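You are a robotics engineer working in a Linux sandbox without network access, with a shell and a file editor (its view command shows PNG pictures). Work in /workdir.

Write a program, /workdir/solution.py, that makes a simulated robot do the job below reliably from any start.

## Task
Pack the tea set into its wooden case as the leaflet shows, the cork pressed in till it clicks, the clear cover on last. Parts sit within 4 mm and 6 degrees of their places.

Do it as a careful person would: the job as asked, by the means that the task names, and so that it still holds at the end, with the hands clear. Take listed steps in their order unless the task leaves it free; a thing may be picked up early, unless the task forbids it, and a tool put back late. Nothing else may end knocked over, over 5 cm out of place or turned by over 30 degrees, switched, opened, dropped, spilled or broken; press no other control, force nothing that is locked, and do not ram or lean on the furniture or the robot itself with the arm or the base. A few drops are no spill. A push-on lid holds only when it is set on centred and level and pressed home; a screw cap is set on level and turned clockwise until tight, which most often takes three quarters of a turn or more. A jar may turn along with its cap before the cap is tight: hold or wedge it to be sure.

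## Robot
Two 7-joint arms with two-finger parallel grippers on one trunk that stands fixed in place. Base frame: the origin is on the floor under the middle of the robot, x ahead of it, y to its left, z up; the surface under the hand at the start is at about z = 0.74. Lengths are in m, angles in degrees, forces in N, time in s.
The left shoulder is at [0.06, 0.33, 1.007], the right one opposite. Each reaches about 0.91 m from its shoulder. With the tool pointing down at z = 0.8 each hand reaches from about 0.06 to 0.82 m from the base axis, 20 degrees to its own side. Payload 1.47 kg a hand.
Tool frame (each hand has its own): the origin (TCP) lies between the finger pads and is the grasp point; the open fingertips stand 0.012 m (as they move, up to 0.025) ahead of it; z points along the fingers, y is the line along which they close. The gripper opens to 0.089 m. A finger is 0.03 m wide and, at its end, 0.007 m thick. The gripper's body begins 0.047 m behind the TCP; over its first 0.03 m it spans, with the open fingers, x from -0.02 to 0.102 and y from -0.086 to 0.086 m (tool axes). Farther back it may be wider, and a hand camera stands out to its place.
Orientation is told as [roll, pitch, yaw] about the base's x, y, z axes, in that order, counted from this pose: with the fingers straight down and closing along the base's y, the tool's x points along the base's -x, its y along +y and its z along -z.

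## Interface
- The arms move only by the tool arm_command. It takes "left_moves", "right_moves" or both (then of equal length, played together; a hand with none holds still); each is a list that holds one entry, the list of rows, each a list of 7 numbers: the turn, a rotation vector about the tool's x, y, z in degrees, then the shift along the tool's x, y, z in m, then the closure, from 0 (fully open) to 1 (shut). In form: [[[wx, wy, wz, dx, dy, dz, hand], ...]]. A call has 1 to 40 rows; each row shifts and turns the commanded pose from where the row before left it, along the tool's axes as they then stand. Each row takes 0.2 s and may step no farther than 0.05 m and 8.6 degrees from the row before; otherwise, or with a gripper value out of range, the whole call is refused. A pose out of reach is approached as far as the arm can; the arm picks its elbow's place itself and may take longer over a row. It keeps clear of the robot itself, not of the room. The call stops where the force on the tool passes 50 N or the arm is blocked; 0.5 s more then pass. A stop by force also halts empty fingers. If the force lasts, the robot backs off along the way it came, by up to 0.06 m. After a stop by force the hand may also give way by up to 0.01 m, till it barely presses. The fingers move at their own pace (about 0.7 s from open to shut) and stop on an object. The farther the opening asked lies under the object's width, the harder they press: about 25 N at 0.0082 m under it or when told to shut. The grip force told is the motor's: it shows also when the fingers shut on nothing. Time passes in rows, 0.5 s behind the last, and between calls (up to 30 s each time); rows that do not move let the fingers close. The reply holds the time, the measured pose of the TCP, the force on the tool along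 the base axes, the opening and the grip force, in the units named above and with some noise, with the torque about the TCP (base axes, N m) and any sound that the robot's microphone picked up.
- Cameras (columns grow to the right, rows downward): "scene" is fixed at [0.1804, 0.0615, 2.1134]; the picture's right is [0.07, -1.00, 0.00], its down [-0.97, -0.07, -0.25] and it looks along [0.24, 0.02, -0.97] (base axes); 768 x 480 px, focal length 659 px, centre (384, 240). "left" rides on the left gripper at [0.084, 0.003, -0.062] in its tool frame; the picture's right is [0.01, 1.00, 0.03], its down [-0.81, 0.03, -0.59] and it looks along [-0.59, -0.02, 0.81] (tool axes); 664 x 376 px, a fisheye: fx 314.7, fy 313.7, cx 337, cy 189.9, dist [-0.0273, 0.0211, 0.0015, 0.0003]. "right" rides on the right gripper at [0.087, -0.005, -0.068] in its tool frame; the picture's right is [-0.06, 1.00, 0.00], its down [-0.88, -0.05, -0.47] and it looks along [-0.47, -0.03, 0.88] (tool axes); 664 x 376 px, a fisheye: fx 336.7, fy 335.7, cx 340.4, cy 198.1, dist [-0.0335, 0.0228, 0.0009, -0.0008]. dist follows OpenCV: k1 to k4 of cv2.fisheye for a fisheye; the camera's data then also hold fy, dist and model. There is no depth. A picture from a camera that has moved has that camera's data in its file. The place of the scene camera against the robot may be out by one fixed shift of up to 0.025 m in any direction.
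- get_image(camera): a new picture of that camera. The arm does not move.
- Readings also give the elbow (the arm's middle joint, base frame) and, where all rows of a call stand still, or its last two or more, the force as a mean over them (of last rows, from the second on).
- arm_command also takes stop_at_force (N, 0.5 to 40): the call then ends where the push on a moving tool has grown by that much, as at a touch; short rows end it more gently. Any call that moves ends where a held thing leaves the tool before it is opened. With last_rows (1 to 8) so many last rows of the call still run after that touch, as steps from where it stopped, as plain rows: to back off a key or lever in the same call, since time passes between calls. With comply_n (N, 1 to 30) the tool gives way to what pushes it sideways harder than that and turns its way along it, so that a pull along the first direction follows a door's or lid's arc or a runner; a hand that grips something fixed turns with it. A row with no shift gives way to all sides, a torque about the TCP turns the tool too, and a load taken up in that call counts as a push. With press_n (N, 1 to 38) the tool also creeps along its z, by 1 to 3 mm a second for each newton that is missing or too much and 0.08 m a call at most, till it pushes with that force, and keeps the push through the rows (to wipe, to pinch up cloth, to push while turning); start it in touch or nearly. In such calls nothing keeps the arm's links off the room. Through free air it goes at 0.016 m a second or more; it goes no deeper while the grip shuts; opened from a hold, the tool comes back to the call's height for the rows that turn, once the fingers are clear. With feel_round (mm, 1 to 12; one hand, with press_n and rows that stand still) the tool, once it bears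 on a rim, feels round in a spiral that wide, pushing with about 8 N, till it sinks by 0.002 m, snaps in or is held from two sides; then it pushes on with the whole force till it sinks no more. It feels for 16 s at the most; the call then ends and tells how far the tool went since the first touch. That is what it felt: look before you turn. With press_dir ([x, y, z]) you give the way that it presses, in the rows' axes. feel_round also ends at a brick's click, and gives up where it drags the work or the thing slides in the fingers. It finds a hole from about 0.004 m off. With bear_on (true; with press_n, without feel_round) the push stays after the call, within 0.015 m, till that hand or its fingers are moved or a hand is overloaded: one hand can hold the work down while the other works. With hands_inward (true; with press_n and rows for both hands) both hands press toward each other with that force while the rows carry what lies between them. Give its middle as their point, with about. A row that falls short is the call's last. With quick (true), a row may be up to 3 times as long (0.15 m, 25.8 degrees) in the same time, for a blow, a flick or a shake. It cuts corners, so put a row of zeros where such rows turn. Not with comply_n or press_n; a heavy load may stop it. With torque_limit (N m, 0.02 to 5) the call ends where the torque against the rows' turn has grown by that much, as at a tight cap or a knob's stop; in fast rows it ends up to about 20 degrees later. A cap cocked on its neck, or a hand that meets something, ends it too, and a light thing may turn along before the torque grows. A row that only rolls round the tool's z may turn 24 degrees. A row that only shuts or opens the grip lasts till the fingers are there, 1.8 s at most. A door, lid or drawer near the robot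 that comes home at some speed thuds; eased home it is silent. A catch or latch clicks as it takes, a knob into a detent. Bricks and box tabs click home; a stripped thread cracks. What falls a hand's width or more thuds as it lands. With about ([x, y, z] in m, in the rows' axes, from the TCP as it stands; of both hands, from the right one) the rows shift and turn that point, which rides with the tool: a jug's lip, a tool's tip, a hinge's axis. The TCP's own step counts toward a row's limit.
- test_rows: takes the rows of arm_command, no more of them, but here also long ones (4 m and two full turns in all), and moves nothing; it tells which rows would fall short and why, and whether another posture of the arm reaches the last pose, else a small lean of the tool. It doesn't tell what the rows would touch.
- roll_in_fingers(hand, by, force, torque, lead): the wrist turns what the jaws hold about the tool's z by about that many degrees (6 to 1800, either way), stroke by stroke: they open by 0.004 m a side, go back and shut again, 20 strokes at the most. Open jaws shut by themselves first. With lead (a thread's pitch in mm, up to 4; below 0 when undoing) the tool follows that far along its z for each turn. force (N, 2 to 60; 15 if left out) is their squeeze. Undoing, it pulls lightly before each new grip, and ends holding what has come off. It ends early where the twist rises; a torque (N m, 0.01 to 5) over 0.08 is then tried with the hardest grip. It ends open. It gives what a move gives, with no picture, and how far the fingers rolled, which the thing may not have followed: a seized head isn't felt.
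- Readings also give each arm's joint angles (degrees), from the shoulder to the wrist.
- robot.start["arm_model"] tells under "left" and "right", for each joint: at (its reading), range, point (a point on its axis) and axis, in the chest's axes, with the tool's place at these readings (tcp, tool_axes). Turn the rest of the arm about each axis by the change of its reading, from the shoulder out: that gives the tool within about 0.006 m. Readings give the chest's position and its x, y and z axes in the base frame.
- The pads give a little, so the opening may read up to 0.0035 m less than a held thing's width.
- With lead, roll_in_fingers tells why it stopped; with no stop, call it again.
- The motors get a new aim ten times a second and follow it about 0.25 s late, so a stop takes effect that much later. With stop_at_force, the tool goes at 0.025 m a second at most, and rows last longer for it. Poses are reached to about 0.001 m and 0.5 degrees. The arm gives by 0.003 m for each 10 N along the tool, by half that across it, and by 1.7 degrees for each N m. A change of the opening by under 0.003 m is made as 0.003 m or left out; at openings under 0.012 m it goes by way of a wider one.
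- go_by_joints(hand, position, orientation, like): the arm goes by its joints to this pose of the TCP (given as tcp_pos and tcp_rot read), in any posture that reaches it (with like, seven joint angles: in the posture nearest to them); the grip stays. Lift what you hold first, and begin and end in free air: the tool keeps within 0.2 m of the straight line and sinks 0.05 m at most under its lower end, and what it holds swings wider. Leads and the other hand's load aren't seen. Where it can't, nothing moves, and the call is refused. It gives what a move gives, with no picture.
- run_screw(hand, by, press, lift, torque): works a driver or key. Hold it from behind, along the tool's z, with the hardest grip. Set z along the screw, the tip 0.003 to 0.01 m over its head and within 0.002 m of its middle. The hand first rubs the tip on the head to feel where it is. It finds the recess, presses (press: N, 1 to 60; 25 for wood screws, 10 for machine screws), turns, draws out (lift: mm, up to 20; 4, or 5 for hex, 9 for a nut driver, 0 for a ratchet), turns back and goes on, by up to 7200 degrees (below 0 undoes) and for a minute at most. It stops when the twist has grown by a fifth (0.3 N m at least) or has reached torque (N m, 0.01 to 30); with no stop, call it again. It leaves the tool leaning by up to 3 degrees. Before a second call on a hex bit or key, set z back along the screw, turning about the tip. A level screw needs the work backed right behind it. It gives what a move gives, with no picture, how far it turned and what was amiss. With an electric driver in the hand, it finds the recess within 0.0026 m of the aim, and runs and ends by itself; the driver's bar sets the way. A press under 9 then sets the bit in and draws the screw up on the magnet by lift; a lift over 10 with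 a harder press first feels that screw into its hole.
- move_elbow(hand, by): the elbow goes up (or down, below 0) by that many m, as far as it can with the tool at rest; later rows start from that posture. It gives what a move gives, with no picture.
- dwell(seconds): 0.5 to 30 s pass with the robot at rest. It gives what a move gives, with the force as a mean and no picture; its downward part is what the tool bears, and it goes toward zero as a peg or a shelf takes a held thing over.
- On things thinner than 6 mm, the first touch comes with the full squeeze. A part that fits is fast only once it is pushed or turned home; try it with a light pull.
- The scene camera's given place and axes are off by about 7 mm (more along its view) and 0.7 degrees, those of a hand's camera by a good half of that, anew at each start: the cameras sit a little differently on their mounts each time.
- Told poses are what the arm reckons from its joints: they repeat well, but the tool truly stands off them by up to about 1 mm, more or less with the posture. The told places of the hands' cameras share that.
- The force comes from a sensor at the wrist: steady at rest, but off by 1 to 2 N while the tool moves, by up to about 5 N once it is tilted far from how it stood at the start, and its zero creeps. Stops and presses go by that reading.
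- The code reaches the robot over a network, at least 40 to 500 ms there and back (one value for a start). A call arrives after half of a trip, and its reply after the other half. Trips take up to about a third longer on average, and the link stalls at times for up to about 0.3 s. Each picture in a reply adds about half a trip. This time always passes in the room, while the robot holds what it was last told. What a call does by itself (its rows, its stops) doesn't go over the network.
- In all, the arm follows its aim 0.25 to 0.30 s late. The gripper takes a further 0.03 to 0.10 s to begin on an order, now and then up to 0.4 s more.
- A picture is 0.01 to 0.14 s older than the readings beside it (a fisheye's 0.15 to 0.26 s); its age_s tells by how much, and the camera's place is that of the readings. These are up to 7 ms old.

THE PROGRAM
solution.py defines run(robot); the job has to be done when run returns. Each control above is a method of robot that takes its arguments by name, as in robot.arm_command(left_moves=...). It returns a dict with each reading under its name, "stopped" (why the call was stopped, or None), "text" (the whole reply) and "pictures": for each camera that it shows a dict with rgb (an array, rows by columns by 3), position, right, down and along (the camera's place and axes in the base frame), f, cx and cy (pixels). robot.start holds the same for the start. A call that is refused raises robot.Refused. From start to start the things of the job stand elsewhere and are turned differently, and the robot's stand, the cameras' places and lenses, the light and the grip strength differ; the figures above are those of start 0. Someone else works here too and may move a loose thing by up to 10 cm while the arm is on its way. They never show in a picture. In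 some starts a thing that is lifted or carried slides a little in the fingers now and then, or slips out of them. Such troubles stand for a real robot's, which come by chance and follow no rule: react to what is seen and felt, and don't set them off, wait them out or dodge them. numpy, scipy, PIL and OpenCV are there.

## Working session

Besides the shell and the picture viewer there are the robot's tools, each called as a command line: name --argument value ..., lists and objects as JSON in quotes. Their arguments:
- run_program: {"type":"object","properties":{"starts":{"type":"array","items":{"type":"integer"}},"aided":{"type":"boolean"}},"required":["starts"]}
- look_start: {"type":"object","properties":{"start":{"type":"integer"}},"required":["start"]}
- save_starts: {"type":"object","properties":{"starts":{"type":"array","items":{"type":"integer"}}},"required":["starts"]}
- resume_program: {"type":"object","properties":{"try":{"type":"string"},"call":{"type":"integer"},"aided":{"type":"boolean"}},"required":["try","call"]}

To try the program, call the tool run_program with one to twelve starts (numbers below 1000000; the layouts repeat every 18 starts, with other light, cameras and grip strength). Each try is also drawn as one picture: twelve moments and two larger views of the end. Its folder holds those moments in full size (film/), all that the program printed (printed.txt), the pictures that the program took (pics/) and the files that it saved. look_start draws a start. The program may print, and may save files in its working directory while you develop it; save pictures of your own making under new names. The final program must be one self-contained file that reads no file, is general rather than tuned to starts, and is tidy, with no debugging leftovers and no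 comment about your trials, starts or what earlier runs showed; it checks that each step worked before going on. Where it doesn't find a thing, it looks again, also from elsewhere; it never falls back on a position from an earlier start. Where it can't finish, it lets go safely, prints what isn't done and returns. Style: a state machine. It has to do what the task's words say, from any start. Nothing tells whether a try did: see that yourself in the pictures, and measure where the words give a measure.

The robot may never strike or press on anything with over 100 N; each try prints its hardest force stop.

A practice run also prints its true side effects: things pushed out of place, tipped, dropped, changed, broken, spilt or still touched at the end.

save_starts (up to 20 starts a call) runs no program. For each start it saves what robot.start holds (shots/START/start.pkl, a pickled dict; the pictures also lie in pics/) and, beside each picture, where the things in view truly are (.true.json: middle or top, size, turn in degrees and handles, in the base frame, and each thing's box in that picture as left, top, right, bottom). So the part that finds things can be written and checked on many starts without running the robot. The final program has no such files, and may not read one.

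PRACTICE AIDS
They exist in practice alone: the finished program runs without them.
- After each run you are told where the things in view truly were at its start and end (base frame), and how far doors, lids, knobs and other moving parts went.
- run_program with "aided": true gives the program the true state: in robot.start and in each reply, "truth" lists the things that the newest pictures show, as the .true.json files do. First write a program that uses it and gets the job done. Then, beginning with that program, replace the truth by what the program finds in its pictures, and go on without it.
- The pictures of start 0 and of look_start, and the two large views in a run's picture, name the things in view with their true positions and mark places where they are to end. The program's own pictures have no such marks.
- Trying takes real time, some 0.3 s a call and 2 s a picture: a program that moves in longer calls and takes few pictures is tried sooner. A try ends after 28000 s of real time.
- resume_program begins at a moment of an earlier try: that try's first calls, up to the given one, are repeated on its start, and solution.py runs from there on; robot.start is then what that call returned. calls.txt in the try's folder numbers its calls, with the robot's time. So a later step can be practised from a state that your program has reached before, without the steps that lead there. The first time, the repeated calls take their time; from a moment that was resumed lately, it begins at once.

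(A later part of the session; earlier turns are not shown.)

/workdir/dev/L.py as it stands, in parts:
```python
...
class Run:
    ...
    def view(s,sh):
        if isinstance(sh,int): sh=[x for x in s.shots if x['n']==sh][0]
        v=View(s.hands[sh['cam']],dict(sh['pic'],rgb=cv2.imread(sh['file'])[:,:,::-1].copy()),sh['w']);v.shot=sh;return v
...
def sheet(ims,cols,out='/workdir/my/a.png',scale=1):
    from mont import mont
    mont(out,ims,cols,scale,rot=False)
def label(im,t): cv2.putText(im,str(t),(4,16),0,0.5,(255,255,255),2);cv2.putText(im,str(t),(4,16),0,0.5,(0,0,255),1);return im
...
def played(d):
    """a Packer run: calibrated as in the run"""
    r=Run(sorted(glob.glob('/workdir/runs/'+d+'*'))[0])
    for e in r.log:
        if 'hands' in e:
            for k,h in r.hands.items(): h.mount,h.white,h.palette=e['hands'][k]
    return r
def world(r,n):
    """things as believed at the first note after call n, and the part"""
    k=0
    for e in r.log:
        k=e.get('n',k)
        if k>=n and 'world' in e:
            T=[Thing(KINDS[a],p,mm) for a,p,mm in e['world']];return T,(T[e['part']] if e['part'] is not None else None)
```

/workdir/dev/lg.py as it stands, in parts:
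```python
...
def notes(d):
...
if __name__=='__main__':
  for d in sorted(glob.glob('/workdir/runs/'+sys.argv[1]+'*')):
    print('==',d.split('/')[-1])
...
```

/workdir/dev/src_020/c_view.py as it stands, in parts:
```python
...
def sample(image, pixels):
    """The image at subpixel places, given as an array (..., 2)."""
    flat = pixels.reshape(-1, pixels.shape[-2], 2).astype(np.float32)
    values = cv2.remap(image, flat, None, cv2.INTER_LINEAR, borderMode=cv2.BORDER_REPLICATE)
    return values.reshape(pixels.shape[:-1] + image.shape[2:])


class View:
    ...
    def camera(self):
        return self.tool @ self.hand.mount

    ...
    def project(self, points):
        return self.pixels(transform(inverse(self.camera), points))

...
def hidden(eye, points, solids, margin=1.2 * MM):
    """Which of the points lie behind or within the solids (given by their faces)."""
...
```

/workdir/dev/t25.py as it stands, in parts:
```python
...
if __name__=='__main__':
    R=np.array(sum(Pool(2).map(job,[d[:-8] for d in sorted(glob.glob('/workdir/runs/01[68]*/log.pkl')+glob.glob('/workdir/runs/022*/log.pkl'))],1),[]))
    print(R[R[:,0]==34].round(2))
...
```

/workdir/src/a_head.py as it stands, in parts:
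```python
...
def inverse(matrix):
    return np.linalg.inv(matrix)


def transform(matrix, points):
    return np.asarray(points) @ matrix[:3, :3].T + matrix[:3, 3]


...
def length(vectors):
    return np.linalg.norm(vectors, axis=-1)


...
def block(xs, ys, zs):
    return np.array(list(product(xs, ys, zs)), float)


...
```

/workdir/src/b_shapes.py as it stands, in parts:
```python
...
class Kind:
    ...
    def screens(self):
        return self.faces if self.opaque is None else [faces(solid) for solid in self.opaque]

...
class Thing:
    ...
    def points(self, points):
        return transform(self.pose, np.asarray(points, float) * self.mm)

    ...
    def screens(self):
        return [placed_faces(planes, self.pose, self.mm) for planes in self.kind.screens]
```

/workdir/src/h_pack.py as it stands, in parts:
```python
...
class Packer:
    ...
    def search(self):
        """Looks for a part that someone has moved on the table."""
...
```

```bash
cd /workdir/dev; python3 lg.py 023_start36 "^(DROP|FALL|LOST|STOP|MISF)|check fallen|state offer|grip|plan" 262 330| cut -c1-100;  python3 lg.py 023_start40 "^(DROP|FALL|LOST|STOP|MISF)|check fallen|state offer" | cut -c1-100; python3 lg.py 023_start38 "^(DROP|FALL|LOST|STOP|BLOC|MISF)|check fallen|state offer|grip" 0 320| cut -c1-100; python3 lg.py 023_start38 "hook |held|target" 84 125 | cut -c1-120
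```

```text
== 023_start36
268 FALLEN True 0.69 cup 
268 check fallen  ERR -0.2 -0.2 1.5 0.0 80.8 79.0
268 plan cup inf  
279 grip 37.3 [1.2 1.5 7.3]  
288 FALLEN True 0.64 cup 
288 check fallen  ERR -0.6 0.6 2.1 0.0 80.3 79.0
288 plan cup inf  
296 grip 38.1 [-0.2 1.3 3.5]  
304 FALLEN True 0.71 cup 
304 check fallen  ERR -1.2 0.4 1.2 0.0 79.6 79.0
304 plan cup inf  
312 grip 6.9 [-0.3 3.9 12.9]  
321 FALLEN True 0.63 cup 
321 check fallen  ERR -0.3 0.2 1.1 0.0 79.3 79.0
321 plan cup inf  
329 FALLEN True 0.66 cup 
329 check fallen  ERR -0.2 0.4 1.9 0.0 79.3 79.0
329 plan cup inf  
== 023_start40
134 DROP caddy 0.01 caddy 
142 FALLEN True 0.62 caddy 
142 check fallen  ERR -0.5 -1.6 2.6 0.0 89.1 90.0
154 state offer caddy  
221 DROP cork -1 cork 
229 FALLEN True 0.71 cork 
229 check fallen  ERR -1.0 -0.0 1.5 0.0 0.0 0.0
269 DROP infuser -1 infuser 
277 FALLEN False 0.29 infuser 
311 LOST 0.21 25 2.0 infuser 
321 LOST 0.21 24 1.9 infuser 
== 023_start38
53 grip 5.2 [-0.8 0.6 3.1]  
79 grip 5.2 [-0.2 -0.4 0.2]  
95 BLOCKED 17.3 short divider 
103 BLOCKED 19.4 short divider 
117 BLOCKED 17.2 short divider 
125 BLOCKED 25.1 short divider 
139 BLOCKED 16.8 short divider 
147 BLOCKED 20.2 short divider 
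155 BLOCKED 19.7 short divider 
163 BLOCKED 24.7 short divider 
181 grip 5.2 [0.4 -0.4 0 ]  
207 grip 5.2 [0.1 -0.2 0.2]  
233 grip 48.0 [0 0 0.2]  
251 grip 34.2 [0.5 0.1 0.2]  
254 DROP frog 0.03 frog 
262 FALLEN True 0.39 frog 
262 check fallen  ERR 0.2 0.5 1.8 35.2 91.0 90.0
272 grip 0.0 [0.4 0.6 4.6]  
281 FALLEN True 0.58 frog 
281 check fallen  ERR -0.0 -0.4 1.3 40.3 87.9 90.0
290 grip 0.0 [-0.1 0.2 4.3]  
299 FALLEN True 0.57 frog 
299 check fallen  ERR 0.2 -0.3 1.0 65.8 87.7 90.0
308 grip 0.0 [0.6 0.7 4.5]  
317 FALLEN True 0.51 frog 
317 check fallen  ERR 0.9 0.1 1.0 -85.5 89.0 90.0
== 023_start38
84 held [0.4 0 -0.2 0 0.1 0 ] 0.97 62  ERR 0.2 0.2 0.3 0.4 0.6 0.0
84 held [0 0.1 0 0 0 0 ] 0.97 62  ERR 0.2 0.2 0.3 0.4 0.6 0.0
86 target case [0.1 0 0.1 0 0 0 ] 0.98 241  ERR 1.0 0.1 0.8 0.4 0.0 0.0
87 held [0.4 0 0.4 0 -0.1 0 ] 0.95 59  ERR 0.7 -0.0 -0.2 0.4 0.1 0.0
87 held [0 0 0 0 0 0.] 0.95 59  ERR 0.7 -0.0 -0.2 0.4 0.1 0.0
88 hook False [-0.8 0 -0.7 0.2 -0.1 0 ] [-0.1 -0.2] [0.1 0 0.3]  
89 hook False [-1. 0.2 0.4 0.2 -0.1 -0.1] [0 0.1] [0.1 0.7 -0.1]  
90 hook False [-1. -0.4 -0.3 0.2 -0.2 0 ] [-0.5 -0.6] [0.8 0.9 0.6]  
91 hook True [1.6 -0.5 -3.4 0 -2.3 0 ] [-0.5 -0.5] [0.1 0.4 0.3]  
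92 hook False [-0.5 0.5 0.2 0.1 0.5 -0.1] [0.4 0.6] [0 0 0.3]  
93 hook True [2.3 0.5 -3.2 0 -2.3 -0.1] [0.4 0.7] [0 0 0.2]  
94 hook False [-0.4 0.3 -0.2 0.1 0.2 -0.1] [0.1 0.3] [0 0.2 -0.1]  
95 hook True [1. -0.3 -3.5 -0.2 -2. -0.2] [-0.3 0.1] [-0.1 0.6 1.3]  
97 target case [0.4 -2.9 0.2 0 0 -0.6] 0.98 252  ERR 0.2 0.6 0.8 -0.3 0.0 0.0
98 held [-0.1 0 0 0 0 0 ] 0.95 61  ERR -0.3 0.1 -0.5 -0.1 1.9 2.0
98 held [0 0 0 0 0 -0.] 0.95 61  ERR -0.3 0.1 -0.5 -0.1 1.8 2.0
100 target case [-0.1 0 0.3 0 0 0 ] 0.98 240  ERR 0.1 0.6 0.8 -0.3 0.0 0.0
101 held [0.3 0 -0.1 0 -0.1 0 ] 0.97 60  ERR -0.2 -0.6 -0.6 -0.4 0.6 0.0
101 held [0 0 0 0 0 -0.] 0.97 60  ERR -0.2 -0.6 -0.6 -0.4 0.6 0.0
102 hook False [0.5 -0.3 0.1 0 0.4 0.1] [-0.3 -0.5] [-0.3 0.2 0.2]  
103 hook True [0 -0.3 -1. 0 0.4 0.1] [-0.2 -0.4] [-0.2 0 0.5]  
105 target case [-0.2 -0.3 0 0 0 0 ] 0.98 250  ERR -0.1 0.3 0.8 -0.3 0.0 0.0
106 held [-0.5 0 0 0 0.2 0 ] 0.98 63  ERR -0.1 0.7 -0.1 -0.4 3.0 3.0
106 held [0 0 0 0 0 -0.] 0.98 63  ERR -0.1 0.7 -0.1 -0.4 3.0 3.0
108 target case [-0.4 0.5 0 0 0 0.1] 0.98 242  ERR -0.5 0.8 0.8 -0.2 0.0 0.0
109 held [0.6 0 -0.3 0 -0.1 0 ] 0.95 59  ERR 0.2 -0.6 -0.5 -0.3 0.4 0.0
109 held [0 0 0 0 0 0.] 0.95 59  ERR 0.2 -0.6 -0.5 -0.3 0.4 0.0
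110 hook False [-0.4 0.3 -0.2 0.2 -0.2 0.1] [0.2 0.1] [0.1 -0.1 0.3]  
111 hook False [-0.4 0.2 -0.2 0.2 -0.2 0.2] [0.1 -0.2] [0.2 0 0.3]  
112 hook False [-0.6 0.5 0.6 0.2 -0.3 0.2] [0.4 0.1] [0.8 0.3 0.7]  
113 hook True [0.8 0.5 -3.4 0 -2.4 0.1] [0.5 0.4] [-0.1 0.1 0.4]  
114 hook False [0.4 -0.2 0.4 0.1 0.6 -0.2] [-0.4 0.1] [0.2 -0.7 0.1]  
115 hook True [1.8 -0.5 -3. 0 -2.3 -0.2] [-0.6 -0.1] [0 -0.4 0.9]  
116 hook False [0.3 0.9 -0.7 0.1 0.5 0.2] [1. 0.5] [0.3 -0.6 0.3]  
117 hook True [2.3 0.4 -3.3 -0.1 -2.2 0.3] [0.7 0 ] [-0.4 -0.1 0.5]  
119 target case [-0.4 -2.9 0 0 0 -0.6] 0.98 250  ERR 1.0 0.2 0.8 0.2 0.0 0.0
120 held [-0.6 0 0.4 0 -0.2 0 ] 1.0 64  ERR 0.1 0.4 0.1 -0.2 2.0 2.0
120 held [0 0 0 0 0 -0.] 1.0 64  ERR 0.1 0.4 0.1 -0.2 2.0 2.0
122 target case [0.3 -0.2 0.1 0 0 0 ] 0.97 237  ERR 1.3 0.1 0.8 0.2 0.0 0.0
123 held [0.2 0 -0.3 0 0.1 0 ] 0.92 56  ERR 0.4 0.2 -0.1 0.3 0.2 0.0
123 held [0 0 0 0 0 0.] 0.92 56  ERR 0.5 0.2 -0.1 0.3 0.2 0.0
124 hook False [-0.4 0.3 -0.3 0.1 0.5 0 ] [0.2 0.3] [-0.1 0 0.3]  
125 hook True [-0.8 0 -6.7 0.1 0.5 0 ] [0 0.] [-0.3 -0.2 0.4]  
```

```bash
cd /workdir/dev; cat > t23.py <<'EOF'
from lg import *
r=played('023_start38');ims=[]
def crop(v,c,P,lines=(),s=70,z=5):
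    u=v.project(c[None])[0];im=cv2.resize((255*(cv2.getRectSubPix(v.rgb,(s,s),(float(u[0]),float(u[1])))[:,:,::-1]/255.)**.55).astype(np.uint8),None,fx=z,fy=z,interpolation=cv2.INTER_CUBIC)
    for q in lines:
        for w in (v.project(q)-u+s/2)*z-.5: cv2.circle(im,(int(w[0]*16),int(w[1]*16)),14,(0,255,255),-1,cv2.LINE_AA,4)
    return im[::-1,::-1].copy()
C=[]
for sh in r.shots:
    if 50<sh['n']<125:
        T,p=world(r,sh['n']);case=T[0];v=r.view(sh)
        for x,y in ((33.5,64.5),(33.5,-64.5),(-33.5,64.5),(-33.5,-64.5)):
            c=case.points((x,y,20));e=transform(inverse(case.pose),v.camera[:3,3])/case.mm-(x,y,20)
            if sample(v.open,v.project(c[None]))[0] and -np.sign(y)*e[1]>0.3*length(e) and not hidden(v.camera[:3,3],c[None],[s for t in T[1:] for s in t.screens()])[0]: C.append((length(e),sh['n'],v,case,x,y))
C.sort(key=lambda a:a[0])
for d,n,v,case,x,y in C[:16:2]:
    ims.append(label(crop(v,case.points((x,y,20)),case.pose,[case.points(block((x-10,x+10),(y,),(8.5,16,21,26,31))),case.points(block((x-3.5,x+3.5),(y,),(31,)))]),'%d %d'%(n,d)))
sheet(ims,4)
EOF
python3 t23.py
```

```text
(no output)
```

View /workdir/my/a.png

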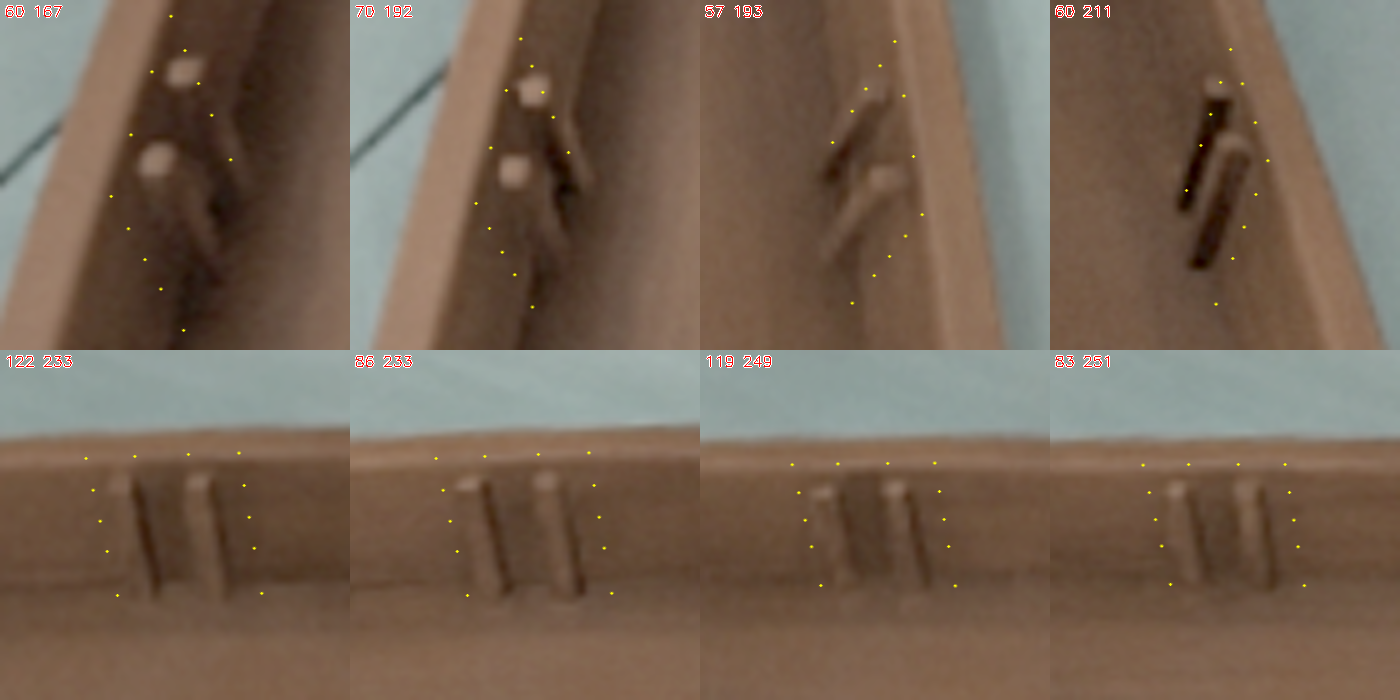

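```bash
cd /workdir/dev; cat > hk.py <<'EOF'
"""hook-in attempts: per station T/F, near and far end heights, along; case shift after"""
from lg import *
from collections import Counter
C=Counter();rows=[]
for d in sorted(sum([glob.glob('/workdir/runs/'+p+'*/log.pkl') for p in sys.argv[1].split(',')],[])):
    cur=None
    for n,t,x,err,name,e in notes(d[:-8]):
        if x.startswith('state hook_in'): cur=dict(n=n,name=name,st=[],res='ok',run=d.split('/')[-2])
        elif cur and x.startswith('hook'): cur['st'].append((x.split()[1]=='True',[float(v) for v in re.findall(r'-?\d+\.?\d*',x)]))
        elif cur and x.startswith('BLOCKED'): cur['res']='B%.0f'%float(x.split()[1])
        elif cur and x.startswith('target case'):
            sh=[float(v) for v in re.findall(r'-?\d+\.?\d*',x)];cur['shift']=(sh[0],sh[1],sh[5]);rows.append(cur);cur=None
for c in rows:
    pat=''.join('T' if t else '.' for t,_ in c['st']);C[c['name'][:2],pat,c['res'][0]]+=1
    if len(sys.argv)>2 and re.search(sys.argv[2],pat): print(c['run'][1:].replace('_start',':'),c['name'][:2],pat,c['res'],'shift',c['shift'],' '.join('(%.1f z%.1f p%.1f)'%(v[0],v[2],v[4]) for t,v in c['st'][2:4]))
print(sorted(C.items()))
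for k,i in (('lo',0),('sh',1)): print(k,'shift when clean',np.percentile([abs(c['shift'][i]) for c in rows if c['name'][:2]==k and not any(t for t,_ in c['st'])],[0,25,50,75,100]))
EOF
python3 hk.py 018,019,02 '^...T' | tail -42
```

```text
18:26 lo ...T.T.. ok shift (-1.4, 0.3, -0.1) (-0.7 z0.2 p-0.2) (0.4 z-1.9 p-0.9)
18:28 sh ...T.. ok shift (0.3, 0.4, 0.1) (0.3 z0.5 p0.1) (-0.3 z-0.2 p-0.4)
18:35 lo ...T.. ok shift (-1.6, 0.2, 0.2) (-0.3 z0.3 p-0.1) (0.1 z-2.3 p-0.9)
19:36 lo ...T.T.. ok shift (-1.6, 0.2, 0.0) (-0.9 z0.3 p0.1) (0.2 z-1.5 p-1.1)
19:40 lo ...T.T.. ok shift (-1.6, 0.0, 0.0) (-0.5 z0.4 p0.0) (1.2 z-4.5 p-1.7)
20:34 sh ...T.T.T B17 shift (0.0, 0.9, 0.4) (-0.5 z0.5 p0.0) (-1.0 z0.5 p0.1)
20:36 lo ...TTT.. ok shift (-1.7, -0.2, -0.2) (-0.8 z-0.3 p0.0) (-0.6 z-1.7 p-0.6)
21:28 lo ...T.. ok shift (0.8, -0.2, 0.3) (-0.5 z-0.2 p0.2) (-0.3 z-1.5 p-0.2)
22:34 lo ...T.T.T B17 shift (0.7, -0.1, 0.0) (-0.9 z1.1 p0.0) (0.4 z-2.1 p-1.1)
22:34 sh ...T.T.T B17 shift (-0.2, 0.9, 0.1) (-0.8 z1.2 p0.0) (0.5 z-1.8 p-1.9)
22:38 sh ...T.T.T B17 shift (1.0, -3.9, -0.9) (-0.9 z-0.8 p-0.2) (1.8 z-3.1 p-2.5)
23:38 sh ...T.T.T B17 shift (0.4, -2.9, -0.6) (-1.0 z-0.3 p-0.2) (1.6 z-3.4 p-2.3)
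23:38 sh ...T.T.T B17 shift (-0.4, -2.9, -0.6) (-0.6 z0.6 p-0.3) (0.8 z-3.4 p-2.4)
23:38 sh ...T.T.T B17 shift (0.7, -1.6, -0.6) (-1.1 z0.0 p0.0) (1.2 z-3.5 p-2.1)
[(('lo', '....', 'o'), 20), (('lo', '...T..', 'o'), 2), (('lo', '...T.T..', 'o'), 3), (('lo', '...T.T.T', 'B'), 1), (('lo', '...TTT..', 'o'), 1), (('lo', '..T.', 'o'), 1), (('lo', '.T', 'B'), 1), (('sh', '....', 'o'), 49), (('sh', '...T..', 'o'), 1), (('sh', '...T.T.T', 'B'), 6), (('sh', '.T', 'B'), 9)]
lo shift when clean [0.    0.475 0.85  1.1   1.6  ]
sh shift when clean [0.  0.1 0.3 0.5 1.2]
```

```bash
cd /workdir; sed -n '88,93p' runs/023_start38/calls.txt | cut -c1-150; cat > solution.py <<'EOF'
def run(robot):
    for c in ("left", "right"):
        r = robot.get_image(camera=c)
        print([(a['name'][:5], a['centre'], a['yaw'], a['tilt'], a['size']) for a in r['truth'] if a['name'] in ('short divider', 'long divider', 'tea set case')])
EOF
```

```text
88 178.4 s arm_command
89 181.4 s arm_command
90 182.6 s arm_command
91 184.7 s arm_command
92 185.7 s arm_command
93 187.1 s arm_command
```

resume_program --try "023_start38" --call 91 --aided true

```text
start 38: the program ran to its end; ended at 185 s after 2 calls; force stops 0; side effects: set short0 is still touched; picture: runs/024_start38/film.png
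truly, at the start (base frame, m): long divider middle [0.49, 0.572, 0.754], turned -60.0 degrees; short divider middle [0.436, 0.538, 0.754], turned -61.0 degrees; short divider middle [0.473, 0.558, 0.754], turned 119.0 degrees; small blue cup middle [0.452, 0.412, 0.754], turned -131.0 degrees; small blue cup middle [0.297, 0.283, 0.754], turned 105.0 degrees; small blue cup middle [0.365, 0.027, 0.754], turned -161.0 degrees; white brewing mug middle [0.306, 0.423, 0.756], turned 23.0 degrees; steel infuser middle [0.387, -0.148, 0.754], turned -170.0 degrees; white mug lid middle [0.411, -0.059, 0.749], turned -41.0 degrees; small red caddy middle [0.343, 0.59, 0.758], turned -49.0 degrees; tea frog middle [0.33, 0.156, 0.76], turned -20.0 degrees; clear cover middle [0.582, -0.132, 0.787], turned 89.0 degrees; cork stopper middle [0.659, 0.2, 0.745], turned 120.0 degrees; tea set case middle [0.483, 0.238, 0.749], turned -52.0 degrees
truly, at the end (base frame, m): long divider middle [0.482, 0.234, 0.756], turned -52.0 degrees; short divider middle [0.503, 0.211, 0.774], turned -142.0 degrees; short divider middle [0.475, 0.559, 0.754], turned 119.0 degrees; small blue cup middle [0.452, 0.412, 0.754], turned -131.0 degrees; small blue cup middle [0.297, 0.283, 0.754], turned 105.0 degrees; small blue cup middle [0.365, 0.027, 0.754], turned -161.0 degrees; white brewing mug middle [0.306, 0.423, 0.756], turned 23.0 degrees; steel infuser middle [0.387, -0.148, 0.754], turned -170.0 degrees; white mug lid middle [0.411, -0.059, 0.749], turned -41.0 degrees; small red caddy middle [0.343, 0.59, 0.758], turned -49.0 degrees; tea frog middle [0.33, 0.156, 0.76], turned -20.0 degrees; clear cover middle [0.582, -0.132, 0.787], turned 89.0 degrees; cork stopper middle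 [0.659, 0.2, 0.745], turned 120.0 degrees; tea set case middle [0.482, 0.235, 0.749], turned -52.0 degrees; leaflet middle [0.79, 0.315, 0.868], turned -83.0 degrees; divider rest middle [0.473, 0.558, 0.742], turned -61.0 degrees
truly, parts that move: green mailer left front ear turns from 90 (shut) to 0 (open) degrees: -0 at the start, -0 to -0 on the way, -0 at the end; green mailer left wall top turns from 90 (shut) to 0 (open) degrees: -0 at the start, -0 to -0 on the way, -0 at the end; green mailer left inner wall turns from 90 (shut) to 0 (open) degrees: -0 at the start, -0 to -0 on the way, -0 at the end
[('long ', [0.482, 0.234, 0.756], -52.0, 0, [0.181, 0.005, 0.026]), ('short', [0.503, 0.211, 0.774], -142.0, 2, [0.118, 0.005, 0.026]), ('short', [0.475, 0.559, 0.754], 119.0, 11, [0.118, 0.005, 0.026]), ('tea s', [0.482, 0.235, 0.749], -52.0, 0, [0.213, 0.151, 0.029])]
[('long ', [0.482, 0.234, 0.756], -52.0, 0, [0.181, 0.005, 0.026]), ('short', [0.503, 0.211, 0.774], -142.0, 2, [0.118, 0.005, 0.026]), ('short', [0.475, 0.559, 0.754], 119.0, 11, [0.118, 0.005, 0.026]), ('tea s', [0.482, 0.235, 0.749], -52.0, 0, [0.213, 0.151, 0.029])]
```

```bash
cd /workdir; ls; ls src dev runs; wc -l src/*; ls runs/024_start38 runs/024_start38/pics
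```

```text
__pycache__
dev
my
pics
runs
shots
solution.py
src
start0
dev:
L.py
ba.py
base.py
col.py
collect.py
colplot.py
drops.py
ed.py
f1.py
f2.py
f3.py
fin.py
frog.py
frog2.py
frog3.py
frog4.py
geo.py
held.py
hk.py
hooks.py
key.py
lay.py
lg.py
mk.sh
mont.py
off.py
pc.py
pv.py
slips.py
snd.py
sol_016.py
src_014
src_017
src_020
st.py
t1.py
t10.py
t11.py
t12.py
t14.py
t15.py
t16.py
t17.py
t18.py
t19.py
t2.py
t20.py
t21.py
t22.py
t23.py
t24.py
t25.py
t3.py
t4.py
t5.py
t6.py
t7.py
t8.py
t9.py
tx.py
x1.py
x2.py
x3.py
x4.py
xk.py
xp.py

runs:
002_start15
003_start15
005_start15
007_start10
007_start14
007_start17
008_start0
008_start1
008_start11
008_start12
008_start2
008_start3
008_start4
008_start5
008_start6
008_start7
008_start8
008_start9
009_start3
010_start3
011_start3
012_start3
013_start3
014_start19
014_start20
014_start22
014_start23
014_start3
015_start19
015_start22
015_start23
015_start3
016_start19
016_start22
016_start23
016_start24
016_start25
016_start3
017_start3
018_start26
018_start27
018_start28
018_start29
018_start30
018_start31
018_start32
018_start33
018_start34
018_start35
019_start32
019_start34
019_start36
019_start38
019_start40
019_start41
020_start34
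020_start36
020_start38
020_start40
020_start41
021_start28
021_start33
022_start34
022_start36
022_start38
022_start40
023_start36
023_start38
023_start40
024_start38

src:
a_head.py
b_shapes.py
c_view.py
d_hand.py
e_calib.py
f_find.py
g_plan.py
h_pack.py
  140 src/a_head.py
  198 src/b_shapes.py
  224 src/c_view.py
  192 src/d_hand.py
   81 src/e_calib.py
  319 src/f_find.py
  144 src/g_plan.py
  586 src/h_pack.py
 1884 total
runs/024_start38:
calls.txt
film
film.png
pics
printed.txt
solution.py

runs/024_start38/pics:
113_left.json
113_left.png
114_right.json
114_right.png
```

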